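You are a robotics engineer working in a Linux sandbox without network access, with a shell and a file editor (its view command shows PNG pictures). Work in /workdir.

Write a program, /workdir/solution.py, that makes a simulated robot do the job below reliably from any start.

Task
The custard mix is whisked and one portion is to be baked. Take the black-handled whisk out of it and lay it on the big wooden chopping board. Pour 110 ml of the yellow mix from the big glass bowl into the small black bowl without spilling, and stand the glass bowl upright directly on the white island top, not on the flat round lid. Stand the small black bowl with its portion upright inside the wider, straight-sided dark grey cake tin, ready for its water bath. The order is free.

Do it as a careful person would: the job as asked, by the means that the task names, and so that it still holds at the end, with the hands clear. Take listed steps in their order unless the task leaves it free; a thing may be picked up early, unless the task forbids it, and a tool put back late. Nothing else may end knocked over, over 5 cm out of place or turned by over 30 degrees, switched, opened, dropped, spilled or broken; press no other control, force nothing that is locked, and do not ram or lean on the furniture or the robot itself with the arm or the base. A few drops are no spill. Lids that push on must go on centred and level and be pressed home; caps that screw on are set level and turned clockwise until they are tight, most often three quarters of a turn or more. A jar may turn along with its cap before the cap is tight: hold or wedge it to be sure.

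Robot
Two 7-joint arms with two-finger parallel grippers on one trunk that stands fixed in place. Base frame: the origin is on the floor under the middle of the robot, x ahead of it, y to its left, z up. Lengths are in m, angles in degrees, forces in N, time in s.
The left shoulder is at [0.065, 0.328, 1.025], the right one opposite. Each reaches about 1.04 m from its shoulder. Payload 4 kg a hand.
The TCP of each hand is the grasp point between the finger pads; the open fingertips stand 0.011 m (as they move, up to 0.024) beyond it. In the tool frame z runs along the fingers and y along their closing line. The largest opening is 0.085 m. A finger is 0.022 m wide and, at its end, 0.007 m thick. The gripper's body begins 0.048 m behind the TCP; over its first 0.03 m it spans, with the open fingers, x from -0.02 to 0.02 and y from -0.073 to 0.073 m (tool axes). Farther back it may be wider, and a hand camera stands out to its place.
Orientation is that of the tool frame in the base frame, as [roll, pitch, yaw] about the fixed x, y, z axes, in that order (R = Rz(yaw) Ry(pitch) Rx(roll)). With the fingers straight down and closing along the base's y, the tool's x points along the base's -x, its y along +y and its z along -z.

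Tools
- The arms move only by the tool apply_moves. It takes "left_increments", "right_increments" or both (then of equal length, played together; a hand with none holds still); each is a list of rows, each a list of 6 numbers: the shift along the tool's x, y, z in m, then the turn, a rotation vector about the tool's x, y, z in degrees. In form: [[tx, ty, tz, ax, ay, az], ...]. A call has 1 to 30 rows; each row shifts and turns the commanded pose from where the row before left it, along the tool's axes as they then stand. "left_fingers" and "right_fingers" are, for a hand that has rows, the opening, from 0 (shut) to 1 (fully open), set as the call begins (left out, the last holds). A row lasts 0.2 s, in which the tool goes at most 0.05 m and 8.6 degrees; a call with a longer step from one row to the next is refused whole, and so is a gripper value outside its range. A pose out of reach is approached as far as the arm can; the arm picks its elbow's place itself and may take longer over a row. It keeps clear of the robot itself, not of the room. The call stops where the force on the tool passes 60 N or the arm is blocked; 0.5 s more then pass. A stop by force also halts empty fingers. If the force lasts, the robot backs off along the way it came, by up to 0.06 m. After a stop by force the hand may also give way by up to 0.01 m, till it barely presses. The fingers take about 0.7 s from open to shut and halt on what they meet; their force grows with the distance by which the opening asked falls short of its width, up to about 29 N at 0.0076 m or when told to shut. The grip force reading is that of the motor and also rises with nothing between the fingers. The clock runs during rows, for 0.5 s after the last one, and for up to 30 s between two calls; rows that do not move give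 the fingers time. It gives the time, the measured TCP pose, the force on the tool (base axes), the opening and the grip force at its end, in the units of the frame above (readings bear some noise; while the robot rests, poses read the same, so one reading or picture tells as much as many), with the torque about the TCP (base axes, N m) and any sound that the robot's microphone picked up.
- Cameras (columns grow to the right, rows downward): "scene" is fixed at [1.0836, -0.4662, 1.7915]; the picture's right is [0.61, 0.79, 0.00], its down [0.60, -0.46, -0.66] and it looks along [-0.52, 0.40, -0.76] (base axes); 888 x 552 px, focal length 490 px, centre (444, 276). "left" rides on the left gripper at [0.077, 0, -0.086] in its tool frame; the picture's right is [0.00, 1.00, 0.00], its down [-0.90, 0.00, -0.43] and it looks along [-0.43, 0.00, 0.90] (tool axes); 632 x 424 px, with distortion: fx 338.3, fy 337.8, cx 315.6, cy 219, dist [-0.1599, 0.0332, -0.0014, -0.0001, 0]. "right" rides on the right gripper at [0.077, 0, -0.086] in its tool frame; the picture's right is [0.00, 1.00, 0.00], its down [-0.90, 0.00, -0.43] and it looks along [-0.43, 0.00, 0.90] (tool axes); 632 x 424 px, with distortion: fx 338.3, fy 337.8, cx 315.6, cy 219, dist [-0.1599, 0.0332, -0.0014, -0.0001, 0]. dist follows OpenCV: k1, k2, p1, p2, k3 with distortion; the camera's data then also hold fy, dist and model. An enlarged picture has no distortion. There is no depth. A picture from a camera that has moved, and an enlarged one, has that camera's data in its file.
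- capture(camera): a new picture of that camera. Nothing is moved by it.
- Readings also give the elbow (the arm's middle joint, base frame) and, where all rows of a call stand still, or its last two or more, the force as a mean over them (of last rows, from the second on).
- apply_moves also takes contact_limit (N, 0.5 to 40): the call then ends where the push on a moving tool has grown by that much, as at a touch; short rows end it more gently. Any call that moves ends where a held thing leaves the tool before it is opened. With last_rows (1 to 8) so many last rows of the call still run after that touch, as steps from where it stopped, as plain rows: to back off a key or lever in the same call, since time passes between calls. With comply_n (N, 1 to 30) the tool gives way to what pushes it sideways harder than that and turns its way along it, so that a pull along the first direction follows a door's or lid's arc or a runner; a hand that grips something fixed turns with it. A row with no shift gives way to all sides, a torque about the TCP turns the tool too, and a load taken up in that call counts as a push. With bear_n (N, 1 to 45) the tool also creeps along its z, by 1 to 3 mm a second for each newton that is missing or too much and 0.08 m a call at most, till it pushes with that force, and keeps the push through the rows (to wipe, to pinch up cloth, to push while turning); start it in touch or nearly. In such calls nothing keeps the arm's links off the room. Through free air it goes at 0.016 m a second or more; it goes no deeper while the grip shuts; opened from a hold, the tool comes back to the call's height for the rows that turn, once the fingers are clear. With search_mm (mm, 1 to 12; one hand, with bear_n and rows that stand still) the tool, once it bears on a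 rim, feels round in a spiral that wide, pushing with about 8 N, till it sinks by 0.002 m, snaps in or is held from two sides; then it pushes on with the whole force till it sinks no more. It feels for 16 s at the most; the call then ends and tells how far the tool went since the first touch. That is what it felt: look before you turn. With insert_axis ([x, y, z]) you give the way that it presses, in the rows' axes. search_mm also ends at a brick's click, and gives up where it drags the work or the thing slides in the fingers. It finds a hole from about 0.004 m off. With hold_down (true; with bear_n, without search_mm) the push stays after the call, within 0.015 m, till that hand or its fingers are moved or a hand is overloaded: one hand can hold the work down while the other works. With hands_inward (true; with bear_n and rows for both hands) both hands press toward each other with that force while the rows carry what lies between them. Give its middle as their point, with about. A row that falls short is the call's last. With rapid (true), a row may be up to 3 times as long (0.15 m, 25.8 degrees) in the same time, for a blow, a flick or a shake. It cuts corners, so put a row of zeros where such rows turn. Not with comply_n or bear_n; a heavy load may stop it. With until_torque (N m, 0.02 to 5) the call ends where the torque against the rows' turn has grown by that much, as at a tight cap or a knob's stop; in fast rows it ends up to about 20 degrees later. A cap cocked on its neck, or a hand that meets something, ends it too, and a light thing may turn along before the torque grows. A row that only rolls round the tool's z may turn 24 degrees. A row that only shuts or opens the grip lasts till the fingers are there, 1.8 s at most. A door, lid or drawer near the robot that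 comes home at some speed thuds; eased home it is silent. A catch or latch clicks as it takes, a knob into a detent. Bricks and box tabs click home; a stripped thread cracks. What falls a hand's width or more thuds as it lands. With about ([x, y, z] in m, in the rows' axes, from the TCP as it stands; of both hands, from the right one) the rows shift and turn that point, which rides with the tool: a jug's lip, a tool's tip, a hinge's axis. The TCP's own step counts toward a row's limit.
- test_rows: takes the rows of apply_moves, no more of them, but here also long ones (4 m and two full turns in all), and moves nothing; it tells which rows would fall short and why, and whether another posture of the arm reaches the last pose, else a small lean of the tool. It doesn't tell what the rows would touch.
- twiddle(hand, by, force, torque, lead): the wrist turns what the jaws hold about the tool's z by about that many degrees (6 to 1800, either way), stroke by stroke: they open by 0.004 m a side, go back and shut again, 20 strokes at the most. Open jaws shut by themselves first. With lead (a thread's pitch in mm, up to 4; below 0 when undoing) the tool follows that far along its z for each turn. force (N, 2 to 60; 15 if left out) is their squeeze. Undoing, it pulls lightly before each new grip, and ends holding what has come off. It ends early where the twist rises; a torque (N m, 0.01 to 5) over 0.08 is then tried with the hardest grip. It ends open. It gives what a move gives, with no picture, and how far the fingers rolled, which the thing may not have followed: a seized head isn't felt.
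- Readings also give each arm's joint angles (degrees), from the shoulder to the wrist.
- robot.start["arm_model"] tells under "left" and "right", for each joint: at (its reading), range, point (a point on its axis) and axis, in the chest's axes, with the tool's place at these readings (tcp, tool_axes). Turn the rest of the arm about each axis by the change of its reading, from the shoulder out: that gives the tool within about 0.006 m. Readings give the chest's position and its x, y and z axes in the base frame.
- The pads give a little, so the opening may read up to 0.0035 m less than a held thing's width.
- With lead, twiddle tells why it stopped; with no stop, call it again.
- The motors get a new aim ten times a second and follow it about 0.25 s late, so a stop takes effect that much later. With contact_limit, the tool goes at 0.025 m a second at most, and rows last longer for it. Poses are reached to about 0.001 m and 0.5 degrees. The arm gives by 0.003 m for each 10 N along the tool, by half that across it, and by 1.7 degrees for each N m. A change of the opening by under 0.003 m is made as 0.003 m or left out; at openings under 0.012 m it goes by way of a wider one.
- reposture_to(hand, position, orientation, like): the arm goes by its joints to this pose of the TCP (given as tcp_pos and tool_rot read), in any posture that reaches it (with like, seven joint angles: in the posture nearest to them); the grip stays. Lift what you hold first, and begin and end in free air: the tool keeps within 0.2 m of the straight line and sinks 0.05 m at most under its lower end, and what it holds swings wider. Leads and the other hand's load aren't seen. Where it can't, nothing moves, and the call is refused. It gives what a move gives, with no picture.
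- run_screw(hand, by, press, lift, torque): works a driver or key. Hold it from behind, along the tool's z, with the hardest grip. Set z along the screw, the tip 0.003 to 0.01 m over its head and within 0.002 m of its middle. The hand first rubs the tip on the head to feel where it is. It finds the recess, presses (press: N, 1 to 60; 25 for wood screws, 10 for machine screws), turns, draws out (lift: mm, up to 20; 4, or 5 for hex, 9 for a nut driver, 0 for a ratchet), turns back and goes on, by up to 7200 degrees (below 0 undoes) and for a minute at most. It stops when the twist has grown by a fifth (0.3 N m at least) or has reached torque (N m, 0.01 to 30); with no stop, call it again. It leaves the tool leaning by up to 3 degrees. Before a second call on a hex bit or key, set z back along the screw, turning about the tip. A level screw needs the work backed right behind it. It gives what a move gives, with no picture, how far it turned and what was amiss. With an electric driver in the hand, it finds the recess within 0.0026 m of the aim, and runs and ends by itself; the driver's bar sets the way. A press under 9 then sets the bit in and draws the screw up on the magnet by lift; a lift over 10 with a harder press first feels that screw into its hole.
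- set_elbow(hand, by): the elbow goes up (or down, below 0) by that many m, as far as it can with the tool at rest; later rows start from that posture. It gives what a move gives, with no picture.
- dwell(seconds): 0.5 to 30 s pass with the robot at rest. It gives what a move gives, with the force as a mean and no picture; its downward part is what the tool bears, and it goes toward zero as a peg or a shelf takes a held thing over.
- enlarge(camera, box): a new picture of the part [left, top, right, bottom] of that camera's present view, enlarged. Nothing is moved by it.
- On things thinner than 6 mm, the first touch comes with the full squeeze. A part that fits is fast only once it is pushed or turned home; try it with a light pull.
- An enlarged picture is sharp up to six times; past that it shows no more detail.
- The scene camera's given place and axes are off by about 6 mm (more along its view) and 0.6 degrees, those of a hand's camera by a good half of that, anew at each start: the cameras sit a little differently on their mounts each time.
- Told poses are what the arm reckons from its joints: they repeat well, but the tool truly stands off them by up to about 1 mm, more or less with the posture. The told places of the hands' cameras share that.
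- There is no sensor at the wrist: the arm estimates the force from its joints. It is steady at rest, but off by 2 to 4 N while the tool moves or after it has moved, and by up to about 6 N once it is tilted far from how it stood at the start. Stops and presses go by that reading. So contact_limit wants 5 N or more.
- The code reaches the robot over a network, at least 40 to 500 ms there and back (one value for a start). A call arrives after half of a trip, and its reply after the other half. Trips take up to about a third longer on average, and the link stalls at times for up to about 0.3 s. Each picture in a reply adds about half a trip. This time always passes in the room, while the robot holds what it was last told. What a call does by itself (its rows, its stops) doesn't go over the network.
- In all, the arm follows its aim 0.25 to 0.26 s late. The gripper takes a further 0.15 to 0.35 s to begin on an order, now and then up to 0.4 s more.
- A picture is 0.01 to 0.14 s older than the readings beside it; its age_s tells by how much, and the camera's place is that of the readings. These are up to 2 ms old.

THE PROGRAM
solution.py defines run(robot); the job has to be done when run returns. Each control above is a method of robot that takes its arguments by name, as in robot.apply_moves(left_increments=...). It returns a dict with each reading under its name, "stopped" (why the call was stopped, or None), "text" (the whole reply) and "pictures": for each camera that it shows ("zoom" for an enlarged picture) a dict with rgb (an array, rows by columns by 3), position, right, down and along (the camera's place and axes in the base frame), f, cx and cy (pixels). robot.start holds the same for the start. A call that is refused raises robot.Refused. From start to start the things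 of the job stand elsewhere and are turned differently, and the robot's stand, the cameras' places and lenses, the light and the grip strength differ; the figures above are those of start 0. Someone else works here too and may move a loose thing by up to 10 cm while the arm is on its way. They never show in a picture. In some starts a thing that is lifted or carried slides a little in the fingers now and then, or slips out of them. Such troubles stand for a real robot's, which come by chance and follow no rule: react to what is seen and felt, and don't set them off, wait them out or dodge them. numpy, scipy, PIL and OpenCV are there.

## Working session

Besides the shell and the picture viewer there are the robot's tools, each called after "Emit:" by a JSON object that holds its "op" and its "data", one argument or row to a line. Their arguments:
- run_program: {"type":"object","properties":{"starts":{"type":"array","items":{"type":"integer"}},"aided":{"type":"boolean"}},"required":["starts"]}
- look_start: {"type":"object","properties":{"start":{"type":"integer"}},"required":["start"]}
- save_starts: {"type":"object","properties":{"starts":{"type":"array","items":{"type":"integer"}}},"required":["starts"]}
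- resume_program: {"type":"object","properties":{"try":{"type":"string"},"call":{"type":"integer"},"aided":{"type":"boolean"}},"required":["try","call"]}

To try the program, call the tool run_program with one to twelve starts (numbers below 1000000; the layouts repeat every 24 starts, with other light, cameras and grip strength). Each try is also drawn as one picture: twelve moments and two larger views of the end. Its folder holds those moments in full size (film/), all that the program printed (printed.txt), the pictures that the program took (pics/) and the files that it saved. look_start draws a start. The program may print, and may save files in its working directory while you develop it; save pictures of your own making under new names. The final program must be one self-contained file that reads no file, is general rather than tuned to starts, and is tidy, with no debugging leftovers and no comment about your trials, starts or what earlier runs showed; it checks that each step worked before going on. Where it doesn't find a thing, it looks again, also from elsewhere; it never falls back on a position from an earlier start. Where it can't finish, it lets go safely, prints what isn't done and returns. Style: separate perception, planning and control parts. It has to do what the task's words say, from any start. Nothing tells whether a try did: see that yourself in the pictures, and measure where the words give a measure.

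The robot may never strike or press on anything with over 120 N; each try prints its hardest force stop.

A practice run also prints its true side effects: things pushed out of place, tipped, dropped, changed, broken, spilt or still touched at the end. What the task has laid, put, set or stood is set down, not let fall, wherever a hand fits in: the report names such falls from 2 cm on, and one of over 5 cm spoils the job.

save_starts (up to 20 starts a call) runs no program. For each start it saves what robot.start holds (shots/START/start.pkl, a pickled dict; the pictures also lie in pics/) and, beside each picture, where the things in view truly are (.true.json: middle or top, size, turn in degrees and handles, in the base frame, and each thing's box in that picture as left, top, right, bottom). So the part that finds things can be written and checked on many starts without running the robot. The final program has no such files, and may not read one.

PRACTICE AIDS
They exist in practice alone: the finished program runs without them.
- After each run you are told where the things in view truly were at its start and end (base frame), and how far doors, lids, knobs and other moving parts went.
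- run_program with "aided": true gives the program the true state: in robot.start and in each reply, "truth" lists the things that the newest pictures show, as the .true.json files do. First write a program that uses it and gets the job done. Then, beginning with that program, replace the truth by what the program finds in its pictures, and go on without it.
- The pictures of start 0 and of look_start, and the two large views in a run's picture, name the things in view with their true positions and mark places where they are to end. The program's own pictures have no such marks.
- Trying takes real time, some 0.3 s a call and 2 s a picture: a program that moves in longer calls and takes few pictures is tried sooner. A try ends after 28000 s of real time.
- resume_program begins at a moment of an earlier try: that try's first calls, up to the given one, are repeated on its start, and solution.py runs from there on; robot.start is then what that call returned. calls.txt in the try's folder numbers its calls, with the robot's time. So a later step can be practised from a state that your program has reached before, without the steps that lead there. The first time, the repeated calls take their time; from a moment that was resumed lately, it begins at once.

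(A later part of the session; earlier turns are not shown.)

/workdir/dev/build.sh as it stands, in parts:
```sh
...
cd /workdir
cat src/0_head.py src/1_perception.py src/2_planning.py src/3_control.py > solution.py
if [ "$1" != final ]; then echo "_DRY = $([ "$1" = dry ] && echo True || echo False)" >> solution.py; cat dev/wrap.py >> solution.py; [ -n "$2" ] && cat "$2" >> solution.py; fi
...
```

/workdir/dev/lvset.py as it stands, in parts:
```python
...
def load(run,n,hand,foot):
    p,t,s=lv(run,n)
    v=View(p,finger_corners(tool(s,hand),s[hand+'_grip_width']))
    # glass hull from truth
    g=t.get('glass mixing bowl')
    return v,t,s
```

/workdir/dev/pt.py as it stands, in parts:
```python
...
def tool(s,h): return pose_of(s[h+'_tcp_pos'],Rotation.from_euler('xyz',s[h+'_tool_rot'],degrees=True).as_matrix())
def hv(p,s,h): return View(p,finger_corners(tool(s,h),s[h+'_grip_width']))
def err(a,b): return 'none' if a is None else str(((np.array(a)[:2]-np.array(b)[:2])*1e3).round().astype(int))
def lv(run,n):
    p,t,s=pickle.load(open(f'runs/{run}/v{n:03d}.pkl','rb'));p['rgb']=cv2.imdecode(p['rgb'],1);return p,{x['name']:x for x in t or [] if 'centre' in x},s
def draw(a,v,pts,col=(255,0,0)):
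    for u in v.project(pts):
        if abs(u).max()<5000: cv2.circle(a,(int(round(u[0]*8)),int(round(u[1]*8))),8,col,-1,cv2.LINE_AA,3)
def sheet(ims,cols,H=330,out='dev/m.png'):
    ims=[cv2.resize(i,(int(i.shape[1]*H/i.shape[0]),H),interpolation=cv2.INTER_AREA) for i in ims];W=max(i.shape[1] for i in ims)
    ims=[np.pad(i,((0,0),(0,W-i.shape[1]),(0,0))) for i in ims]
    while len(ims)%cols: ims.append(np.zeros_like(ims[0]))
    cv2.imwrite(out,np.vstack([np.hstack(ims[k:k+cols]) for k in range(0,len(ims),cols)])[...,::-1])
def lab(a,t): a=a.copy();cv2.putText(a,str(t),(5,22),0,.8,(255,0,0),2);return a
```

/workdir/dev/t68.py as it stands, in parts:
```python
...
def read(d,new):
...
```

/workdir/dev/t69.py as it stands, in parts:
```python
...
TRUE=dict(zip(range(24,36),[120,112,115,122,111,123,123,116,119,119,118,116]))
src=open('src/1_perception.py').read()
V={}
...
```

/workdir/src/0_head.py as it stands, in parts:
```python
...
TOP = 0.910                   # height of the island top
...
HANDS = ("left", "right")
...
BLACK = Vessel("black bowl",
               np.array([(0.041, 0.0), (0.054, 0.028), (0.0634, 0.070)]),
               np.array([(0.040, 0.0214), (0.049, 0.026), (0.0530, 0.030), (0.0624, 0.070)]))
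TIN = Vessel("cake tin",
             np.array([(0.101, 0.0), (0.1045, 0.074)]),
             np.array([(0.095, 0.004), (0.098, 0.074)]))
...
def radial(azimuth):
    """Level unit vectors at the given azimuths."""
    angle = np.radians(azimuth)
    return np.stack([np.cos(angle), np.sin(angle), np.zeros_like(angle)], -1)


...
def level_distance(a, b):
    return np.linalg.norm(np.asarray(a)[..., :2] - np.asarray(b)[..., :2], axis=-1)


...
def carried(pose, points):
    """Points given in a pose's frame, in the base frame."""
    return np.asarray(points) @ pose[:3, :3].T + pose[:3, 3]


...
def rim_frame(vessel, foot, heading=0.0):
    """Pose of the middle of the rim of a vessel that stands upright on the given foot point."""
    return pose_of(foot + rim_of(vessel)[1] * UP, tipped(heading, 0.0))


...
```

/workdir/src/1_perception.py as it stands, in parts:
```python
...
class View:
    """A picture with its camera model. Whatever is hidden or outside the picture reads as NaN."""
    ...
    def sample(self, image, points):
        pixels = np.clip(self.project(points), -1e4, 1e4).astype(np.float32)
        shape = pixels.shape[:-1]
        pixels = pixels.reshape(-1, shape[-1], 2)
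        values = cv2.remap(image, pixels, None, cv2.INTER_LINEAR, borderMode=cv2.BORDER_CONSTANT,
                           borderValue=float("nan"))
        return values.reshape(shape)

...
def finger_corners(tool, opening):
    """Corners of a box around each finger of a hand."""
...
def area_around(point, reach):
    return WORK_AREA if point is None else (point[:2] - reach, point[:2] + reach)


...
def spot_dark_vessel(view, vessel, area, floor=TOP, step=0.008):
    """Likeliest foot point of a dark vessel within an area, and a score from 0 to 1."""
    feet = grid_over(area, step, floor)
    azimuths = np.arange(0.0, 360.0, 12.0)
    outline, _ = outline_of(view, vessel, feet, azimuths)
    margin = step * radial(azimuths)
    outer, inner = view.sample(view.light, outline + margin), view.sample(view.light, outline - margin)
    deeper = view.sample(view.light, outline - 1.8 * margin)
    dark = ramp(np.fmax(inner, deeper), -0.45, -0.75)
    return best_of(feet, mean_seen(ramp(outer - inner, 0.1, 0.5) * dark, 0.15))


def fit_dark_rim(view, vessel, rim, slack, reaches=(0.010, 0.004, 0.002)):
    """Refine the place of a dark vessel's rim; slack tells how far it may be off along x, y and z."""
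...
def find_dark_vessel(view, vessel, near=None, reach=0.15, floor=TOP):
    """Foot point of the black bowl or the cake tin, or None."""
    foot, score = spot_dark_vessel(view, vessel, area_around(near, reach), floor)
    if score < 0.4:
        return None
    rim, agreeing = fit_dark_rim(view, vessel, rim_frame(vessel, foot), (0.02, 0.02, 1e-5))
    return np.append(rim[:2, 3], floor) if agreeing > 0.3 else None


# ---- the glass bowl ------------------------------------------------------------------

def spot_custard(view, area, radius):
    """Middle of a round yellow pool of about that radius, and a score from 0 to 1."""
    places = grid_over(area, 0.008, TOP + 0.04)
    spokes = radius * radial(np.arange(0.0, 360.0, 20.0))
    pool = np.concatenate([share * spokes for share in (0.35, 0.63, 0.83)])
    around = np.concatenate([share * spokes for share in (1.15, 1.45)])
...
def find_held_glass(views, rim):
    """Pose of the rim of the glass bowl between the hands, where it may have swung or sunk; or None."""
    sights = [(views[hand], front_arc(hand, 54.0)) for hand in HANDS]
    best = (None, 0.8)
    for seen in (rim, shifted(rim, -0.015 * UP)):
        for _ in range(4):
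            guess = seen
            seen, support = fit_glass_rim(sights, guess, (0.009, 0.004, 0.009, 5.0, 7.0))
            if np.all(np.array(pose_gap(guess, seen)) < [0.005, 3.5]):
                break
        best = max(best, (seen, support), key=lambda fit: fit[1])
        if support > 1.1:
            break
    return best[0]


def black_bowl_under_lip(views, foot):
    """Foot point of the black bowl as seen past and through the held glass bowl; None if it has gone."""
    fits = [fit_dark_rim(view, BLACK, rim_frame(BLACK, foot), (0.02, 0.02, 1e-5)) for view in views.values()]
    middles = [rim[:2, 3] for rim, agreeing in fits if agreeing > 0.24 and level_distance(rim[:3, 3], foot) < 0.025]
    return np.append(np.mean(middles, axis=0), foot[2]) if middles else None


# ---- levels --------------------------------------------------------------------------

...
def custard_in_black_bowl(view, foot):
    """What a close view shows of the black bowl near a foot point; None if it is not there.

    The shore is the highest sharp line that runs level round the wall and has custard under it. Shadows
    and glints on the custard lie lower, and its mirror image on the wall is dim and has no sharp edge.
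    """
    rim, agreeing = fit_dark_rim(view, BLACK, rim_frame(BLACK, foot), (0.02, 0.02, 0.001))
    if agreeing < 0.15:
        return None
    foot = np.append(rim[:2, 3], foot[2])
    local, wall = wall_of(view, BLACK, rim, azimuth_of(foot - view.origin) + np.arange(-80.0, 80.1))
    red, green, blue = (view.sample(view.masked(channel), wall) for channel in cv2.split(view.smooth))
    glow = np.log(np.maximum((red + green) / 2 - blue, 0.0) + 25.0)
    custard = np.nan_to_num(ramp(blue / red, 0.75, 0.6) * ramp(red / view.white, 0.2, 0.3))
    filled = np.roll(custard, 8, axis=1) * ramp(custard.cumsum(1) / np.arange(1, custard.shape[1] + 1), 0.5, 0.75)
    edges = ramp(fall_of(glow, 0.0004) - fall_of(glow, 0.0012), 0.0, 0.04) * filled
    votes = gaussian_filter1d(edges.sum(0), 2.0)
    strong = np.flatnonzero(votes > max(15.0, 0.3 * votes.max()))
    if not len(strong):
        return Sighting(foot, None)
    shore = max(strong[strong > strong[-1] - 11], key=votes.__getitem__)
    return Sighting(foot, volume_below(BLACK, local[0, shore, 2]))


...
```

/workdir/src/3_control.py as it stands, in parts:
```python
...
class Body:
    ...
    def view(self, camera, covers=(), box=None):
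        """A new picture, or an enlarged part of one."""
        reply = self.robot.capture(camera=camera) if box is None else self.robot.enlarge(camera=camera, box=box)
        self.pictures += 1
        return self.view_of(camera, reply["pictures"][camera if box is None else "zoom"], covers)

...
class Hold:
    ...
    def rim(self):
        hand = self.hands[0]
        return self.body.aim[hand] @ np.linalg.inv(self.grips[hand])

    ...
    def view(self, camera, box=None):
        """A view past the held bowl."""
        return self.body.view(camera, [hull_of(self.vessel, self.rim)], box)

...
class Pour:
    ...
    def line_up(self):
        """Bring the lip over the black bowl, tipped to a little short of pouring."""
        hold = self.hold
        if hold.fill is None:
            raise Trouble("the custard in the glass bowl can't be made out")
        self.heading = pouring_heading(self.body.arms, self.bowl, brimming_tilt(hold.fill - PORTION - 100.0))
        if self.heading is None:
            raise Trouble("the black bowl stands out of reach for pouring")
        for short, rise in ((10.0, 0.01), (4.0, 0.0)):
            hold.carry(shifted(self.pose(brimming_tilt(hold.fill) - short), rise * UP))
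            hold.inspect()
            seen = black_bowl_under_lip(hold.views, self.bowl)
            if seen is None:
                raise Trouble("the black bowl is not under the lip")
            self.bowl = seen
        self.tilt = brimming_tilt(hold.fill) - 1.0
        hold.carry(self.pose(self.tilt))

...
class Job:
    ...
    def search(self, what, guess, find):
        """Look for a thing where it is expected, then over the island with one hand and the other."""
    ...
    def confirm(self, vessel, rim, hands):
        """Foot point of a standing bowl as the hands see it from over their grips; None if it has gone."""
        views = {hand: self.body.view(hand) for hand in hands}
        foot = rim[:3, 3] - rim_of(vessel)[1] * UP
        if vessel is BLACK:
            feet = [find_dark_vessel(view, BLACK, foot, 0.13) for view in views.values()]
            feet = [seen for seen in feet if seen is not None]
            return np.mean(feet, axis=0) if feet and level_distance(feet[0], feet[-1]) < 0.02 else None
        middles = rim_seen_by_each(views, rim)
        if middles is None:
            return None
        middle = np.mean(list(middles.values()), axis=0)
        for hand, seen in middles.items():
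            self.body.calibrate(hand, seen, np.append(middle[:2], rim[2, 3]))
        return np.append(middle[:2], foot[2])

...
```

```bash
cd /workdir; cat > dev/t71.py <<'E'
exec(open('dev/pt.py').read())
import re
old=dict(globals());exec(open('dev/src_016/1_perception.py').read(),old)
worst=0;n=0;errs=[]
for s in range(48,60):
    run=f'018_start{s}';L=open(f'runs/{run}/log.txt').read().split('\n')
    for i,l in enumerate(L[:-1]):
        m=re.match(r' *(\d+) +capture (\w+)',l);m2=re.search('spot_dark_vessel (black bowl|cake tin)',L[i+1])
        if m and m2:
            p,T,st=lv(run,int(m[1]));v=View(p) if m[2]=='scene' else hv(p,st,m[2]);ves=BLACK if m2[1]=='black bowl' else TIN
            if m2[1] not in T: continue
            c=np.array(T[m2[1]]['centre']);a=find_dark_vessel(v,ves,c+[.02,-.01,0]);b=old['find_dark_vessel'](v,ves,c+[.02,-.01,0]);n+=1
            if (a is None)!=(b is None): print(run,m[1],a,b)
            elif a is not None: worst=max(worst,level_distance(a,b))
print(n,worst)
E
python3 dev/t71.py
```

```text
93 0.00020327878282293846
```

```bash
cd /workdir; python3 - <<'E'
import pickle,numpy as np,re,glob
W=pickle.load(open('dev/walls2.pkl','rb'))
print([(r[4:].replace('start',''),*[round(min(d['ag'] for d in ds if d['hand']==h),2) for h in('left','right')]) for r,ds in W.items()])
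o=[];g=[];w=[];b=[]
for f in sorted(glob.glob('runs/01[678]_*/log.txt')):
    L=open(f).read().split('\n')
    for i,l in enumerate(L):
        if 'black_bowl_under_lip -> [' in l: o.append(sorted(float(re.search(r', ([\d.]+)\) \[',x)[1]) for x in L[i-2:i]))
        if 'custard_in_glass' in l: g.append(float(re.search(r', ([\d.]+)\) \[',L[i-1])[1]))
        if 'custard_in_glass -> None' in l: print(f,l)
        m=re.search(r'fit_dark_rim (black bowl|cake tin).*, ([\d.]+)\) \[',l)
        if m and 'spot_dark' in L[i-1]: b.append((float(m[2]),float(re.search(r', ([\d.]+)\) \[',L[i-1])[1]),m[1][:5],f[5:16],L[i-2].split()[:3]))
o=np.array(o);print('under lip max-of-two',np.sort(o[:,1])[:12].round(2),'min',np.sort(o[:,0])[:12].round(2),len(o));print('held glass support',np.sort(g)[:12])
for x in sorted(b)[:14]: print(x)
E
```

```text
[('0', np.float64(0.26), np.float64(0.26)), ('1', np.float64(0.26), np.float64(0.24)), ('2', np.float64(0.39), np.float64(0.28)), ('3', np.float64(0.31), np.float64(0.21)), ('4', np.float64(0.28), np.float64(0.29)), ('5', np.float64(0.29), np.float64(0.54)), ('6', np.float64(0.39), np.float64(0.49)), ('7', np.float64(0.33), np.float64(0.29)), ('8', np.float64(0.22), np.float64(0.25)), ('9', np.float64(0.28), np.float64(0.25)), ('10', np.float64(0.28), np.float64(0.3)), ('11', np.float64(0.33), np.float64(0.34)), ('24', np.float64(0.23), np.float64(0.27)), ('25', np.float64(0.26), np.float64(0.26)), ('26', np.float64(0.22), np.float64(0.22)), ('27', np.float64(0.27), np.float64(0.25)), ('28', np.float64(0.23), np.float64(0.31)), ('29', np.float64(0.25), np.float64(0.33)), ('30', np.float64(0.23), np.float64(0.21)), ('31', np.float64(0.2), np.float64(0.19)), ('32', np.float64(0.25), np.float64(0.24)), ('33', np.float64(0.23), np.float64(0.26)), ('34',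 np.float64(0.26), np.float64(0.28)), ('35', np.float64(0.25), np.float64(0.21)), ('48', np.float64(0.18), np.float64(0.28)), ('49', np.float64(0.2), np.float64(0.23)), ('50', np.float64(0.2), np.float64(0.18)), ('51', np.float64(0.25), np.float64(0.26)), ('52', np.float64(0.25), np.float64(0.21)), ('53', np.float64(0.24), np.float64(0.22)), ('54', np.float64(0.27), np.float64(0.25)), ('55', np.float64(0.19), np.float64(0.31)), ('56', np.float64(0.21), np.float64(0.21)), ('57', np.float64(0.27), np.float64(0.31)), ('58', np.float64(0.28), np.float64(0.19)), ('59', np.float64(0.21), np.float64(0.22))]
under lip max-of-two [0.3  0.35 0.36 0.37 0.37 0.38 0.38 0.4  0.4  0.44 0.45 0.45] min [0.28 0.29 0.3  0.31 0.32 0.32 0.32 0.32 0.33 0.34 0.34 0.35] 72
held glass support [1.154 1.16  1.196 1.209 1.212 1.213 1.221 1.221 1.233 1.235 1.238 1.241]
(0.107, 0.444, 'cake ', '017_start9/', ['TRUTH', 'black', 'bowl'])
(0.154, 0.522, 'black', '018_start56', ['134', 'capture', 'right'])
(0.179, 0.447, 'black', '018_start48', ['126', 'capture', 'right'])
(0.189, 0.491, 'cake ', '017_start8/', ['128', 'capture', 'scene'])
(0.192, 0.402, 'cake ', '018_start57', ['134', 'capture', 'scene'])
(0.192, 0.495, 'black', '018_start50', ['114', 'capture', 'right'])
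(0.195, 0.489, 'black', '018_start53', ['129', 'capture', 'right'])
(0.195, 0.532, 'black', '018_start58', ['107', 'capture', 'right'])
(0.197, 0.551, 'cake ', '017_start10', ['136', 'capture', 'scene'])
(0.203, 0.554, 'black', '018_start54', ['114', 'capture', 'right'])
(0.211, 0.538, 'black', '018_start51', ['126', 'capture', 'right'])
(0.215, 0.491, 'black', '018_start59', ['114', 'capture', 'right'])
(0.247, 0.538, 'cake ', '017_start4/', ['131', 'capture', 'scene'])
(0.265, 0.593, 'cake ', '018_start50', ['120', 'capture', 'scene'])
```

```bash
cd /workdir; python3 - <<'E'
import numpy as np,re,glob
o=[];t=[];pit=[];loc=[];wh=[]
for f in sorted(glob.glob('runs/01[578]_*/log.txt')):
    L=open(f).read().split('\n')
    val=lambda x: float(re.search(r', ([\d.]+)\) \[',x)[1])
    for i,l in enumerate(L[:-6]):
        if 'capture left' in l and 'capture right' in L[i+1] and 'spot_dark_vessel black' in L[i+2]:
            v=[(x.split()[0][:3],val(x)) for x in L[i+2:i+6] if 'dark' in x];o.append((max([b for a,b in v if a=='fit'] or [0]),v,f[5:16]))
        if 'portion_in_tin' in l: pit.append((val(L[i-2]),val(L[i-3]),val(L[i-1]),l.split()[2],f[5:16])) if 'spot_custard' in L[i-1] else print(f,l)
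for x in sorted(o)[:6]: print(x)
print(sorted(pit)[:5]);print(sorted(pit,key=lambda x:x[2])[:5]);print(len(pit))
E
grep -h "portion_in_tin" -B3 runs/018_start5[0-3]/log.txt | cut -c1-120
```

```text
runs/015_start0/log.txt       portion_in_tin -> None [0.05s]
runs/015_start0/log.txt       portion_in_tin -> None [0.07s]
runs/015_start0/log.txt       portion_in_tin -> None [0.07s]
runs/015_start0/log.txt       portion_in_tin -> None [0.07s]
runs/015_start10/log.txt       portion_in_tin -> None [0.07s]
runs/015_start10/log.txt       portion_in_tin -> None [0.07s]
runs/015_start10/log.txt       portion_in_tin -> None [0.06s]
runs/015_start10/log.txt       portion_in_tin -> None [0.05s]
runs/015_start4/log.txt       portion_in_tin -> None [0.08s]
runs/015_start4/log.txt       portion_in_tin -> None [0.06s]
runs/015_start4/log.txt       portion_in_tin -> None [0.06s]
runs/015_start4/log.txt       portion_in_tin -> None [0.07s]
runs/015_start5/log.txt       portion_in_tin -> None [0.07s]
runs/015_start5/log.txt       portion_in_tin -> None [0.09s]
runs/015_start9/log.txt       portion_in_tin -> None [0.07s]
runs/015_start9/log.txt       portion_in_tin -> None [0.07s]
runs/015_start9/log.txt       portion_in_tin -> None [0.07s]
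runs/015_start9/log.txt       portion_in_tin -> None [0.06s]
(0.158, [('spo', 0.494), ('fit', 0.158), ('spo', 0.37)], '015_start4/')
(0.182, [('spo', 0.515), ('fit', 0.182), ('spo', 0.343)], '015_start4/')
(0.195, [('spo', 0.507), ('fit', 0.195), ('spo', 0.325)], '015_start10')
(0.205, [('spo', 0.47), ('fit', 0.205), ('spo', 0.282)], '015_start10')
(0.231, [('spo', 0.527), ('fit', 0.231), ('spo', 0.377)], '015_start9/')
(0.256, [('spo', 0.507), ('fit', 0.256), ('spo', 0.348)], '015_start9/')
[(0.423, 0.723, 0.031, 'False', '015_start10'), (0.454, 0.793, 0.043, 'False', '015_start4/'), (0.458, 0.745, 0.003, 'False', '015_start0/'), (0.485, 0.703, 0.008, 'False', '015_start10'), (0.485, 0.863, 0.131, 'False', '015_start5/')]
[(0.458, 0.745, 0.003, 'False', '015_start0/'), (0.485, 0.703, 0.008, 'False', '015_start10'), (0.423, 0.723, 0.031, 'False', '015_start10'), (0.635, 0.75, 0.036, 'False', '015_start0/'), (0.495, 0.796, 0.043, 'False', '015_start4/')]
9
      spot_dark_vessel cake tin -> ([0.692 0.362 0.91 ], 0.885) [0.07s]
      fit_dark_rim cake tin -> (P[0.688 0.357 0.984] r[0. 0. 0.], 0.800) [0.02s]
      spot_custard -> ([0.683 0.361 0.95 ], 0.884) [0.02s]
      portion_in_tin -> True [0.11s]
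--
      spot_dark_vessel cake tin -> ([0.643 0.253 0.91 ], 0.887) [0.06s]
      fit_dark_rim cake tin -> (P[0.644 0.258 0.984] r[0. 0. 0.], 0.525) [0.03s]
      spot_custard -> ([0.648 0.262 0.95 ], 0.865) [0.02s]
      portion_in_tin -> True [0.11s]
--
      spot_dark_vessel cake tin -> ([0.743 0.315 0.91 ], 0.806) [0.07s]
      fit_dark_rim cake tin -> (P[0.744 0.31  0.984] r[0. 0. 0.], 0.909) [0.02s]
      spot_custard -> ([0.756 0.306 0.95 ], 0.925) [0.02s]
      portion_in_tin -> True [0.12s]
--
      spot_dark_vessel cake tin -> ([0.692 0.256 0.91 ], 0.887) [0.07s]
      fit_dark_rim cake tin -> (P[0.687 0.26  0.984] r[0. 0. 0.], 0.850) [0.02s]
      spot_custard -> ([0.691 0.264 0.95 ], 0.814) [0.02s]
      portion_in_tin -> True [0.10s]
```

```bash
cd /workdir; cat > dev/t72.py <<'E'
exec(open('dev/pt.py').read())
import re
ims=[]
for f in sorted(glob.glob('runs/01[58]_*/log.txt')):
    L=open(f).read().split('\n');run=f.split('/')[1]
    for i,l in enumerate(L[:-6]):
        if 'capture left' in l and 'capture right' in L[i+1] and 'spot_dark_vessel black' in L[i+2]:
            n=int(l.split()[0]);o=[]
            for k,h in enumerate(HANDS):
                p,T,st=lv(run,n+k);v=hv(p,st,h);c=np.append(T['black bowl']['centre'][:2],TOP)
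                foot,sc=spot_dark_vessel(v,BLACK,area_around(c+[.003,-.002,0],.13));rim,ag=fit_dark_rim(v,BLACK,rim_frame(BLACK,foot),(.02,.02,1e-5))
                o.append('%s spot %.2f %s fit %.2f %s'%(h[0],sc,err(foot,c),ag,err(rim[:3,3],c)))
                if f'{run}:{n}' in sys.argv: im=p['rgb'].copy();draw(im,v,carried(rim,.062*radial(np.arange(0,360,6.))));ims.append(lab(im,run[4:]))
            print(run,n,*o,sep=' | ');break
if ims: sheet(ims,2,424)
E
python3 dev/t72.py
```

```text
015_start0 | 164 | l spot 0.54 [   9 -116] fit 0.18 [   8 -117] | r spot 0.27 [-47 108] fit 0.19 [-47 105]
015_start1 | 102 | l spot 0.50 [1 4] fit 0.48 [-4 -1] | r spot 0.49 [ 1 -4] fit 0.42 [1 4]
015_start10 | 117 | l spot 0.50 [1 4] fit 0.45 [ 0 -3] | r spot 0.30 [9 4] fit 0.33 [2 1]
015_start11 | 114 | l spot 0.48 [ -39 -116] fit 0.19 [ -38 -118] | r spot 0.45 [9 4] fit 0.55 [2 2]
015_start2 | 105 | l spot 0.55 [  17 -124] fit 0.17 [  13 -121] | r spot 0.39 [9 4] fit 0.38 [2 4]
015_start3 | 125 | l spot 0.54 [  -7 -116] fit 0.18 [  -8 -120] | r spot 0.49 [ 9 12] fit 0.46 [6 9]
015_start4 | 110 | l spot 0.49 [   1 -108] fit 0.19 [   1 -108] | r spot 0.34 [1 4] fit 0.34 [-4  3]
015_start5 | 109 | l spot 0.48 [ 9 -4] fit 0.47 [ 2 -6] | r spot 0.44 [ 1 -4] fit 0.56 [ 1 -6]
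015_start6 | 101 | l spot 0.51 [  -7 -124] fit 0.18 [  -2 -137] | r spot 0.50 [ 9 12] fit 0.43 [ 2 10]
015_start7 | 113 | l spot 0.52 [  17 -116] fit 0.21 [  17 -112] | r spot 0.37 [1 4] fit 0.35 [-1  1]
015_start8 | 136 | l spot 0.49 [ -31 -116] fit 0.14 [ -29 -111] | r spot 0.48 [ 1 12] fit 0.38 [0 5]
015_start9 | 111 | l spot 0.56 [  17 -108] fit 0.22 [  15 -109] | r spot 0.34 [9 4] fit 0.33 [3 2]
018_start48 | 125 | l spot 0.49 [ 9 -4] fit 0.40 [ 2 -7] | r spot 0.42 [1 4] fit 0.50 [1 3]
018_start49 | 113 | l spot 0.48 [ 9 -4] fit 0.40 [ 2 -7] | r spot 0.48 [1 4] fit 0.43 [1 6]
018_start50 | 113 | l spot 0.49 [   1 -116] fit 0.18 [   6 -115] | r spot 0.46 [1 4] fit 0.40 [-3  4]
018_start51 | 125 | l spot 0.53 [  -7 -124] fit 0.19 [  -9 -128] | r spot 0.47 [ 1 -4] fit 0.44 [1 2]
018_start52 | 151 | l spot 0.50 [   1 -116] fit 0.19 [   5 -111] | r spot 0.47 [9 4] fit 0.42 [5 3]
018_start53 | 128 | l spot 0.48 [ -15 -132] fit 0.20 [ -22 -143] | r spot 0.44 [ 1 -4] fit 0.47 [1 3]
018_start54 | 113 | l spot 0.55 [   1 -108] fit 0.18 [  -2 -103] | r spot 0.49 [1 4] fit 0.45 [-4  1]
018_start55 | 118 | l spot 0.49 [   9 -124] fit 0.17 [  10 -120] | r spot 0.41 [1 4] fit 0.49 [2 0]
018_start56 | 133 | l spot 0.49 [ -39 -108] fit 0.21 [ -46 -119] | r spot 0.44 [ 1 -4] fit 0.47 [ 0 -3]
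018_start57 | 127 | l spot 0.51 [   1 -116] fit 0.27 [   6 -114] | r spot 0.50 [9 4] fit 0.49 [3 1]
018_start58 | 106 | l spot 0.53 [  -7 -132] fit 0.19 [  -5 -126] | r spot 0.47 [9 4] fit 0.41 [4 6]
018_start59 | 113 | l spot 0.51 [9 4] fit 0.52 [5 0] | r spot 0.47 [  1 -12] fit 0.55 [ 2 -3]
```

```bash
cd /workdir; python3 dev/t72.py 015_start0:164 015_start10:117 018_start57:127 > /dev/null
```

```text
(no output)
```

View /workdir/dev/m.png

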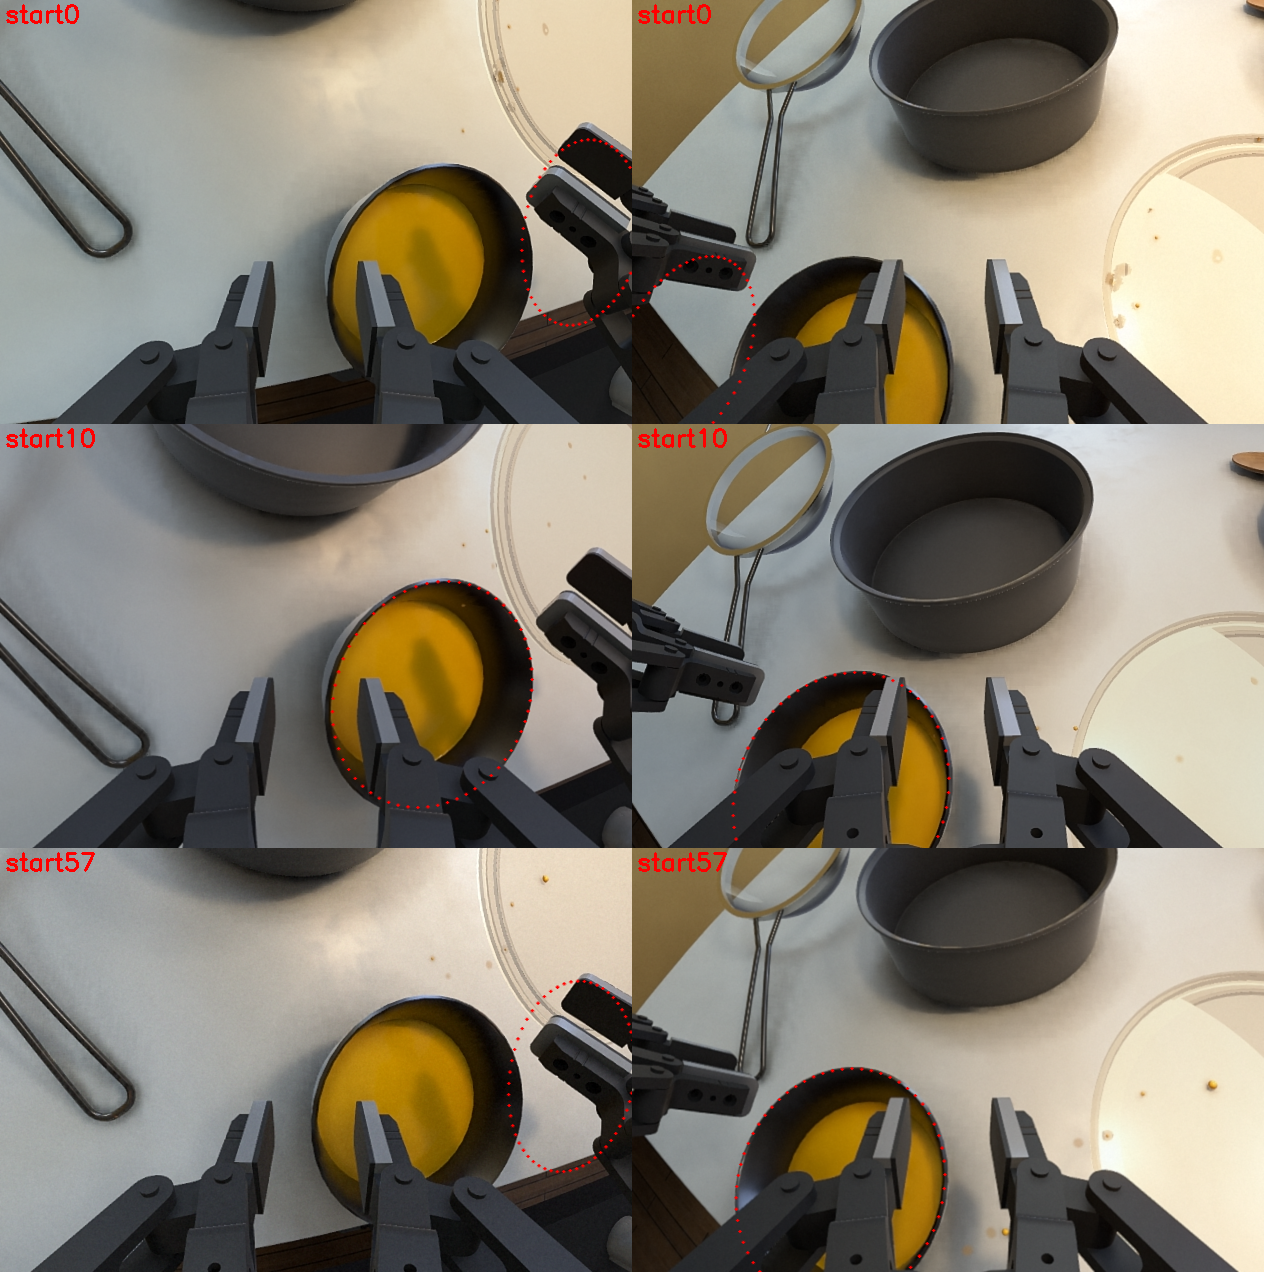

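```bash
cd /workdir; cat > dev/t73.py <<'E'
exec(open('dev/pt.py').read())
import re
rng=np.random.default_rng(0);F=[]
for f in sorted(glob.glob('runs/01[578]_*/log.txt')):
    L=open(f).read().split('\n');run=f.split('/')[1]
    for i,l in enumerate(L[:-6]):
        if 'capture left' in l and 'capture right' in L[i+1] and 'spot_dark_vessel black' in L[i+2]:
            n=int(l.split()[0]);o=[];vs=[]
            for k,h in enumerate(HANDS):
                p,T,st=lv(run,n+k);v=View(p,[c for g in HANDS for c in finger_corners(tool(st,g),st[g+'_grip_width'])]);c=np.append(T['black bowl']['centre'][:2],TOP);vs.append(v)
                foot,sc=spot_dark_vessel(v,BLACK,area_around(c+[.003,-.002,0],.13))
                fs=[fit_dark_rim(v,BLACK,rim_frame(BLACK,c+.008*radial(a)),(.02,.02,1e-5)) for a in (0.,120.,240.)]
                o.append('%s spot %.2f %s fit %s %s'%(h[0],sc,err(foot,c),' '.join('%.2f'%a for r,a in fs),' '.join('%.0f'%(level_distance(r[:3,3],c)*1e3) for r,a in fs)))
            for _ in range(6):
                g=c+rng.uniform(.015,.1)*radial(rng.uniform(0,360));fs=[fit_dark_rim(v,BLACK,rim_frame(BLACK,g),(.02,.02,1e-5)) for v in vs]
                F+=[(round(a,2),round(level_distance(r[:3,3],c)*1e3)) for r,a in fs if level_distance(r[:3,3],c)>.012]
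            print(run,n,*o,sep=' | ');break
print(len(F),[(float(a),b) for a,b in sorted(F)[-15:]])
E
python3 dev/t73.py
```

```text
015_start0 | 164 | l spot 0.46 [1 4] fit 0.36 0.35 0.36 2 2 2 | r spot 0.26 [-7 12] fit 0.27 0.24 0.27 1 1 1
015_start1 | 102 | l spot 0.44 [1 4] fit 0.39 0.39 0.41 4 4 4 | r spot 0.46 [ 1 -4] fit 0.40 0.41 0.39 4 4 4
015_start10 | 117 | l spot 0.44 [1 4] fit 0.38 0.36 0.38 3 3 3 | r spot 0.29 [121 -12] fit 0.34 0.30 0.33 2 2 2
015_start11 | 114 | l spot 0.39 [1 4] fit 0.47 0.46 0.42 3 3 3 | r spot 0.37 [ 1 -4] fit 0.52 0.45 0.52 3 3 3
015_start2 | 105 | l spot 0.47 [1 4] fit 0.38 0.35 0.39 4 4 4 | r spot 0.33 [9 4] fit 0.39 0.33 0.39 4 4 4
015_start3 | 125 | l spot 0.38 [  -7 -116] fit 0.52 0.52 0.48 3 3 3 | r spot 0.41 [ 9 12] fit 0.24 0.35 0.30 9 10 6
015_start4 | 110 | l spot 0.40 [ 1 12] fit 0.50 0.52 0.48 3 3 3 | r spot 0.31 [1 4] fit 0.34 0.32 0.34 5 5 5
015_start5 | 109 | l spot 0.37 [  -7 -132] fit 0.35 0.33 0.35 6 3 6 | r spot 0.35 [ 1 -4] fit 0.54 0.48 0.54 6 6 6
015_start6 | 101 | l spot 0.40 [9 4] fit 0.46 0.51 0.48 4 5 6 | r spot 0.41 [ 9 12] fit 0.28 0.35 0.28 7 9 7
015_start7 | 113 | l spot 0.41 [1 4] fit 0.57 0.57 0.54 2 2 2 | r spot 0.28 [ 1 -4] fit 0.35 0.30 0.33 1 1 1
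015_start8 | 136 | l spot 0.38 [ 9 12] fit 0.37 0.36 0.38 7 5 7 | r spot 0.39 [ 1 -4] fit 0.30 0.34 0.30 4 5 4
015_start9 | 111 | l spot 0.49 [ 9 12] fit 0.54 0.54 0.51 4 4 4 | r spot 0.31 [9 4] fit 0.33 0.31 0.33 3 3 3
017_start0 | 50 | l spot 0.63 [1 4] fit 0.54 0.51 0.51 2 2 2 | r spot 0.57 [ 1 -4] fit 0.50 0.40 0.49 2 2 2
017_start1 | 54 | l spot 0.66 [1 4] fit 0.46 0.46 0.45 5 5 5 | r spot 0.60 [1 4] fit 0.48 0.42 0.47 4 4 4
017_start10 | 126 | l spot 0.55 [ 1 -4] fit 0.46 0.46 0.46 3 3 3 | r spot 0.41 [1 4] fit 0.43 0.42 0.42 2 2 2
017_start11 | 109 | l spot 0.64 [ 1 -4] fit 0.49 0.53 0.47 3 3 3 | r spot 0.55 [1 4] fit 0.47 0.42 0.47 3 3 3
017_start2 | 55 | l spot 0.63 [ 1 -4] fit 0.39 0.39 0.34 3 2 3 | r spot 0.57 [ 1 -4] fit 0.45 0.38 0.42 4 4 4
017_start3 | 50 | l spot 0.69 [1 4] fit 0.58 0.58 0.53 2 2 2 | r spot 0.60 [9 4] fit 0.34 0.39 0.38 10 10 6
017_start4 | 124 | l spot 0.63 [-7  4] fit 0.53 0.59 0.47 2 3 4 | r spot 0.38 [-7 -4] fit 0.29 0.31 0.30 5 5 5
017_start5 | 90 | l spot 0.77 [1 4] fit 0.57 0.57 0.72 3 3 7 | r spot 0.80 [  1 -12] fit 0.76 0.76 0.76 7 7 7
017_start6 | 96 | l spot 0.63 [1 4] fit 0.51 0.54 0.47 4 4 5 | r spot 0.57 [9 4] fit 0.47 0.39 0.32 9 10 6
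017_start7 | 66 | l spot 0.63 [ 1 -4] fit 0.61 0.61 0.56 2 2 2 | r spot 0.57 [ 1 -4] fit 0.45 0.38 0.44 1 2 1
017_start8 | 45 | l spot 0.63 [1 4] fit 0.52 0.34 0.49 6 4 6 | r spot 0.47 [ 1 -4] fit 0.34 0.33 0.32 5 5 5
017_start9 | 91 | l spot 0.66 [ 1 -4] fit 0.64 0.64 0.60 4 4 4 | r spot 0.52 [9 4] fit 0.42 0.38 0.42 4 4 4
018_start48 | 125 | l spot 0.40 [ 9 -4] fit 0.26 0.31 0.31 7 3 8 | r spot 0.36 [ 1 -4] fit 0.47 0.43 0.47 3 3 3
018_start49 | 113 | l spot 0.39 [ 9 -4] fit 0.25 0.34 0.34 7 3 8 | r spot 0.42 [ 1 -4] fit 0.38 0.37 0.38 5 6 5
018_start50 | 113 | l spot 0.43 [1 4] fit 0.40 0.39 0.42 3 2 3 | r spot 0.37 [1 4] fit 0.37 0.33 0.33 4 4 4
018_start51 | 125 | l spot 0.43 [9 4] fit 0.48 0.48 0.41 3 3 4 | r spot 0.42 [ 1 -4] fit 0.42 0.38 0.41 2 2 2
018_start52 | 151 | l spot 0.44 [9 4] fit 0.44 0.44 0.42 2 2 2 | r spot 0.40 [ 9 -4] fit 0.35 0.35 0.37 6 6 6
018_start53 | 128 | l spot 0.40 [1 4] fit 0.42 0.41 0.40 4 4 4 | r spot 0.39 [ 1 -4] fit 0.43 0.36 0.44 2 3 2
018_start54 | 113 | l spot 0.40 [ 1 12] fit 0.46 0.46 0.40 2 2 2 | r spot 0.41 [1 4] fit 0.35 0.35 0.33 4 4 4
018_start55 | 118 | l spot 0.43 [9 4] fit 0.39 0.30 0.38 4 6 4 | r spot 0.37 [ 9 -4] fit 0.49 0.47 0.49 2 2 2
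018_start56 | 133 | l spot 0.42 [ 1 12] fit 0.43 0.43 0.40 3 3 3 | r spot 0.38 [ 1 -4] fit 0.48 0.44 0.48 3 2 3
018_start57 | 127 | l spot 0.43 [1 4] fit 0.56 0.56 0.53 1 1 1 | r spot 0.42 [9 4] fit 0.45 0.42 0.47 4 3 4
018_start58 | 106 | l spot 0.40 [1 4] fit 0.65 0.63 0.56 1 1 1 | r spot 0.43 [ 9 -4] fit 0.33 0.35 0.28 7 7 7
018_start59 | 113 | l spot 0.45 [9 4] fit 0.41 0.42 0.41 4 4 4 | r spot 0.44 [  1 -12] fit 0.52 0.43 0.52 4 3 4
320 [(0.11, 101), (0.11, 108), (0.12, 16), (0.12, 19), (0.12, 22), (0.12, 96), (0.13, 31), (0.13, 47), (0.14, 42), (0.14, 87), (0.14, 105), (0.17, 29), (0.17, 114), (0.2, 133), (0.21, 13)]
```

```bash
cd /workdir; python3 - <<'E'
p='src/1_perception.py'; s=open(p).read()
def rep(a,b):
    global s
    assert s.count(a)==1,(s.count(a),a)
    s=s.replace(a,b)
old=s[s.index('def black_bowl_under_lip'):s.index('# ---- levels')]
s=s.replace(old,'')
s=s.replace('''    return best[0]


# ---- levels''','''    return best[0]


# ---- levels''')
rep('''    return np.append(rim[:2, 3], floor) if agreeing > 0.3 else None

''','''    return np.append(rim[:2, 3], floor) if agreeing > 0.3 else None


def black_bowl_near(views, foot):
    """Foot point of the black bowl in close views, where fingers or the glass bowl hide a part; None if it has gone."""
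    fits = [fit_dark_rim(view, BLACK, rim_frame(BLACK, foot), (0.02, 0.02, 1e-5)) for view in views.values()]
    middles = [rim[:2, 3] for rim, agreeing in fits if agreeing > 0.24 and level_distance(rim[:3, 3], foot) < 0.025]
    return np.append(np.mean(middles, axis=0), foot[2]) if middles else None

''')
rep("if agreeing < 0.15:","if agreeing < 0.12:")
open(p,'w').write(s)
p='src/3_control.py'; s=open(p).read()
rep("black_bowl_under_lip(hold.views","black_bowl_near(hold.views")
rep('''            feet = [find_dark_vessel(view, BLACK, foot, 0.13) for view in views.values()]
            feet = [seen for seen in feet if seen is not None]
            return np.mean(feet, axis=0) if feet and level_distance(feet[0], feet[-1]) < 0.02 else None
''','''            return black_bowl_near(views, foot)
''')
open(p,'w').write(s)
E
sed -i 's/black_bowl_under_lip/black_bowl_near/' dev/wrap.py; sed -i "s/black_bowl_under_lip -> /black_bowl_(?:under_lip|near) -> /" dev/pourset.py
python3 - <<'E'
import numpy as np,re,glob,collections
C=collections.defaultdict(list)
val=lambda x: float(re.search(r', (-?[\d.]+)\) \[',x)[1])
for f in sorted(glob.glob('/workdir/runs/01[568]_*/log.txt')):
    L=[l for l in open(f).read().split('\n') if 'TRUTH' not in l];run=f.split('/')[3];poured=False
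    for i,l in enumerate(L[:-3]):
        poured|=l.startswith('RESULT poured')
        m=re.match(r' *(\d+) +capture (\w+)',l)
        if m and 'capture' not in L[i-1]:
            cam='scene' if m[2]=='scene' else 'hand'
            m2=re.search(r'(spot_dark_vessel \w+|spot_custard)',L[i+1])
            if m2:
                k=(m2[1],cam,poured);C[k+('spot',)].append((val(L[i+1]),run[:3]+run[9:]+':'+m[1]))
                if 'fit_' in L[i+2]: C[k+('fit',)].append((val(L[i+2]),run[:3]+run[9:]+':'+m[1]))
        if 'fit_glass_rim' in l and 'fit_glass_rim' in L[i+1] and 'capture right' in L[i-1] and 'r[0. 0. 0.]' in l: C['each'].append((min(val(l),val(L[i+1])),run))
        if 'portion_in_tin -> True' in l: C['pool'].append((val(L[i-1]),run))
        if re.search(r'-> (None|False)',l) and run[:3]!='015': C['none '+l.split()[0]].append((0,run))
for k,v in C.items(): print(k,len(v),sorted(v)[:5])
E
```

```text
('spot_dark_vessel cake', 'hand', False, 'spot') 36 [(0.797, '01634:28'), (0.818, '0150:28'), (0.821, '01852:28'), (0.822, '01848:28'), (0.826, '01633:28')]
('spot_dark_vessel cake', 'hand', False, 'fit') 36 [(0.408, '0152:28'), (0.417, '01631:28'), (0.433, '01635:28'), (0.45, '01856:28'), (0.467, '0158:28')]
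('spot_dark_vessel black', 'hand', False, 'spot') 36 [(0.906, '01630:30'), (0.908, '01859:30'), (0.909, '0155:30'), (0.919, '0156:30'), (0.929, '0159:30')]
('spot_dark_vessel black', 'hand', False, 'fit') 36 [(0.642, '0152:30'), (0.683, '01848:30'), (0.708, '01849:30'), (0.742, '0157:30'), (0.742, '01628:30')]
('spot_custard', 'hand', False, 'spot') 40 [(0.728, '0157:33'), (0.739, '01848:33'), (0.762, '01630:33'), (0.772, '0156:33'), (0.78, '01634:33')]
('spot_custard', 'hand', False, 'fit') 40 [(0.426, '0153:33'), (0.429, '0156:33'), (0.442, '0159:33'), (0.451, '0158:33'), (0.505, '0151:33')]
each 41 [(1.032, '015_start11'), (1.035, '015_start1'), (1.039, '015_start6'), (1.055, '015_start10'), (1.056, '015_start2')]
('spot_dark_vessel cake', 'hand', True, 'spot') 85 [(0.239, '01510:138'), (0.248, '01510:123'), (0.273, '0159:132'), (0.281, '0159:117'), (0.282, '0150:170')]
('spot_dark_vessel cake', 'hand', True, 'fit') 68 [(0.013, '0155:118'), (0.408, '0158:129'), (0.423, '01510:140'), (0.425, '01855:133'), (0.45, '0153:120')]
('spot_dark_vessel black', 'hand', True, 'spot') 63 [(0.432, '0159:141'), (0.439, '01632:103'), (0.442, '01510:147'), (0.45, '01630:108'), (0.45, '01634:118')]
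('spot_dark_vessel black', 'hand', True, 'fit') 63 [(0.099, '0158:132'), (0.367, '0150:90'), (0.392, '0158:134'), (0.418, '0159:141'), (0.433, '01510:147')]
('spot_custard', 'hand', True, 'spot') 25 [(0.814, '0157:105'), (0.886, '0150:155'), (0.892, '0154:102'), (0.894, '01852:143'), (0.899, '0155:100')]
('spot_custard', 'hand', True, 'fit') 25 [(0.61, '01854:105'), (0.614, '0150:155'), (0.616, '01848:116'), (0.698, '01855:110'), (0.707, '0150:93')]
('spot_dark_vessel cake', 'scene', True, 'spot') 57 [(0.333, '01853:135'), (0.343, '0155:134'), (0.382, '0158:143'), (0.402, '01857:134'), (0.431, '0159:147')]
('spot_dark_vessel cake', 'scene', True, 'fit') 54 [(0.173, '0159:147'), (0.192, '01857:134'), (0.257, '01510:153'), (0.258, '0157:120'), (0.265, '01850:120')]
pool 21 [(0.706, '015_start5'), (0.721, '015_start7'), (0.736, '015_start8'), (0.81, '015_start0'), (0.812, '018_start55')]
none lies_on 24 [(0, '016_start24'), (0, '016_start25'), (0, '016_start26'), (0, '016_start27'), (0, '016_start28')]
none black_bowl_heading 14 [(0, '018_start48'), (0, '018_start48'), (0, '018_start49'), (0, '018_start50'), (0, '018_start50')]
```

```bash
cd /workdir; python3 - <<'E'
p='src/1_perception.py'; s=open(p).read()
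def rep(a,b):
    global s
    assert s.count(a)==1,(s.count(a),a)
    s=s.replace(a,b)
rep('''    outer, inner = view.sample(view.light, outline + margin), view.sample(view.light, outline - margin)
    deeper = view.sample(view.light, outline - 1.8 * margin)
''','''    light = view.light - view.yellow if vessel is BLACK else view.light
    outer, inner, deeper = (view.sample(light, outline + steps * margin) for steps in (1.0, -1.0, -1.8))
''')
rep('''"""Likeliest foot point of a dark vessel within an area, and a score from 0 to 1."""''','''"""Likeliest foot point of a dark vessel within an area, and a score from 0 to 1; the bowl may hold custard."""''')
open(p,'w').write(s)
E
cat > dev/t74.py <<'E'
exec(open('dev/pt.py').read())
import re
old=dict(globals());exec(open('dev/src_016/1_perception.py').read(),old)
A=[];B=[]
for f in sorted(glob.glob('runs/01[568]_*/log.txt')):
    L=[l for l in open(f).read().split('\n') if 'TRUTH' not in l];run=f.split('/')[1];poured=False
    for i,l in enumerate(L[:-3]):
        poured|=l.startswith('RESULT poured')
        m=re.match(r' *(\d+) +capture (left|right)',l)
        if m and 'capture' not in L[i-1] and 'spot_dark_vessel black' in L[i+1]:
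            p,T,st=lv(run,int(m[1]));v=hv(p,st,m[2]);c=np.append(T['black bowl']['centre'][:2],TOP)
            a,sa=spot_dark_vessel(v,BLACK,area_around(c+[.003,-.002,0],.18));b,sb=old['spot_dark_vessel'](v,BLACK,area_around(c+[.003,-.002,0],.18))
            rim,ag=fit_dark_rim(v,BLACK,rim_frame(BLACK,a),(.02,.02,1e-5))
            (A if poured else B).append((round(sa,2),round(sb,2),round(float(ag),2),err(rim[:3,3],c),err(b,c),run[:3]+run[9:]+':'+m[1]))
for X in (A,B):
    print(len(X));[print(x) for x in sorted(X)[:5]];print('by fit');[print(x) for x in sorted(X,key=lambda x:x[2])[:4]]
    print(max(np.abs(np.array(x[3][1:-1].split(),float)).max() for x in X))
n=0
for d in sorted(glob.glob('shots/*/start.pkl')):
    s=pickle.load(open(d,'rb'));T={x['name']:x for c in('scene','left','right') for x in (lambda j:j if isinstance(j,list) else j.get('things',j.get('truth')))(json.load(open(glob.glob(d[:-9]+f'**/*{c}.true.json',recursive=True)[0]))) if 'centre' in x};o=[]
    for cam in('left','right','scene'):
        v=View(s['pictures'][cam]) if cam=='scene' else hv(s['pictures'][cam],s,cam)
        o.append('%s/%s'%tuple(err(f(v,BLACK),T['black bowl']['centre']) for f in(find_dark_vessel,old['find_dark_vessel'])))
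    print(d[6:-10],*o)
E
python3 dev/t74.py
```

```text
63
(0.52, 0.45, 0.45, '[-1 -1]', '[-1 -6]', '0150:201')
(0.65, 0.46, 0.48, '[1 5]', '[175  58]', '01626:116')
(0.65, 0.5, 0.37, '[  4 -10]', '[  7 -14]', '01628:112')
(0.66, 0.46, 0.55, '[1 3]', '[7 2]', '0154:140')
(0.66, 0.51, 0.44, '[ 0 -2]', '[143  66]', '01510:147')
by fit
(0.65, 0.5, 0.37, '[  4 -10]', '[  7 -14]', '01628:112')
(0.91, 0.56, 0.4, '[ 8 -1]', '[15  2]', '01628:110')
(0.72, 0.46, 0.43, '[ 3 -4]', '[7 2]', '01631:97')
(0.66, 0.51, 0.44, '[ 0 -2]', '[143  66]', '01510:147')
10.0
36
(0.9, 0.9, 0.98, '[3 1]', '[7 2]', '0156:30')
(0.91, 0.91, 0.78, '[4 0]', '[-1  2]', '01859:30')
(0.93, 0.93, 0.8, '[3 1]', '[-1 -6]', '0159:30')
(0.94, 0.94, 0.86, '[3 1]', '[-1  2]', '01629:30')
(0.94, 0.94, 0.89, '[ 3 -3]', '[-1 -6]', '0155:30')
by fit
(1.0, 1.0, 0.72, '[6 0]', '[-1  2]', '01848:30')
(0.97, 0.97, 0.73, '[8 0]', '[-1 -6]', '01628:30')
(1.0, 1.0, 0.74, '[-2  1]', '[-1  2]', '01634:30')
(1.0, 1.0, 0.74, '[2 0]', '[-1 -6]', '01857:30')
8.0
0 [1 1]/[1 1] [-1  1]/[-1  1] none/none
1 [5 1]/[5 1] [ 1 -5]/[ 1 -5] none/[-10 -14]
10 [-4 -3]/[-4 -3] [-1 -7]/[-1 -7] [ -8 -10]/[ -8 -10]
11 [-5  2]/[-5  2] [ 1 -1]/[ 1 -1] [  9 -21]/[  9 -21]
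2 [-9 -2]/[-9 -2] none/none [  4 -23]/[  4 -23]
3 [-2  0]/[-2  0] none/[-9  6] none/[-3 18]
4 [-4  0]/[-4  0] [ 0 -3]/[ 0 -3] [-2  4]/[-2  4]
5 [-4  2]/[-4  2] [1 3]/[1 3] [8 3]/[8 3]
6 [-2 -1]/[-2 -1] [-6 -1]/[-6 -1] none/none
7 [-4  4]/[-4  4] none/none none/[-18  19]
8 [-6  1]/[-6  1] none/none [-5  0]/[-5  0]
9 [-5 -1]/[-5 -1] [0 4]/[0 4] [-6  0]/[-6  0]
```

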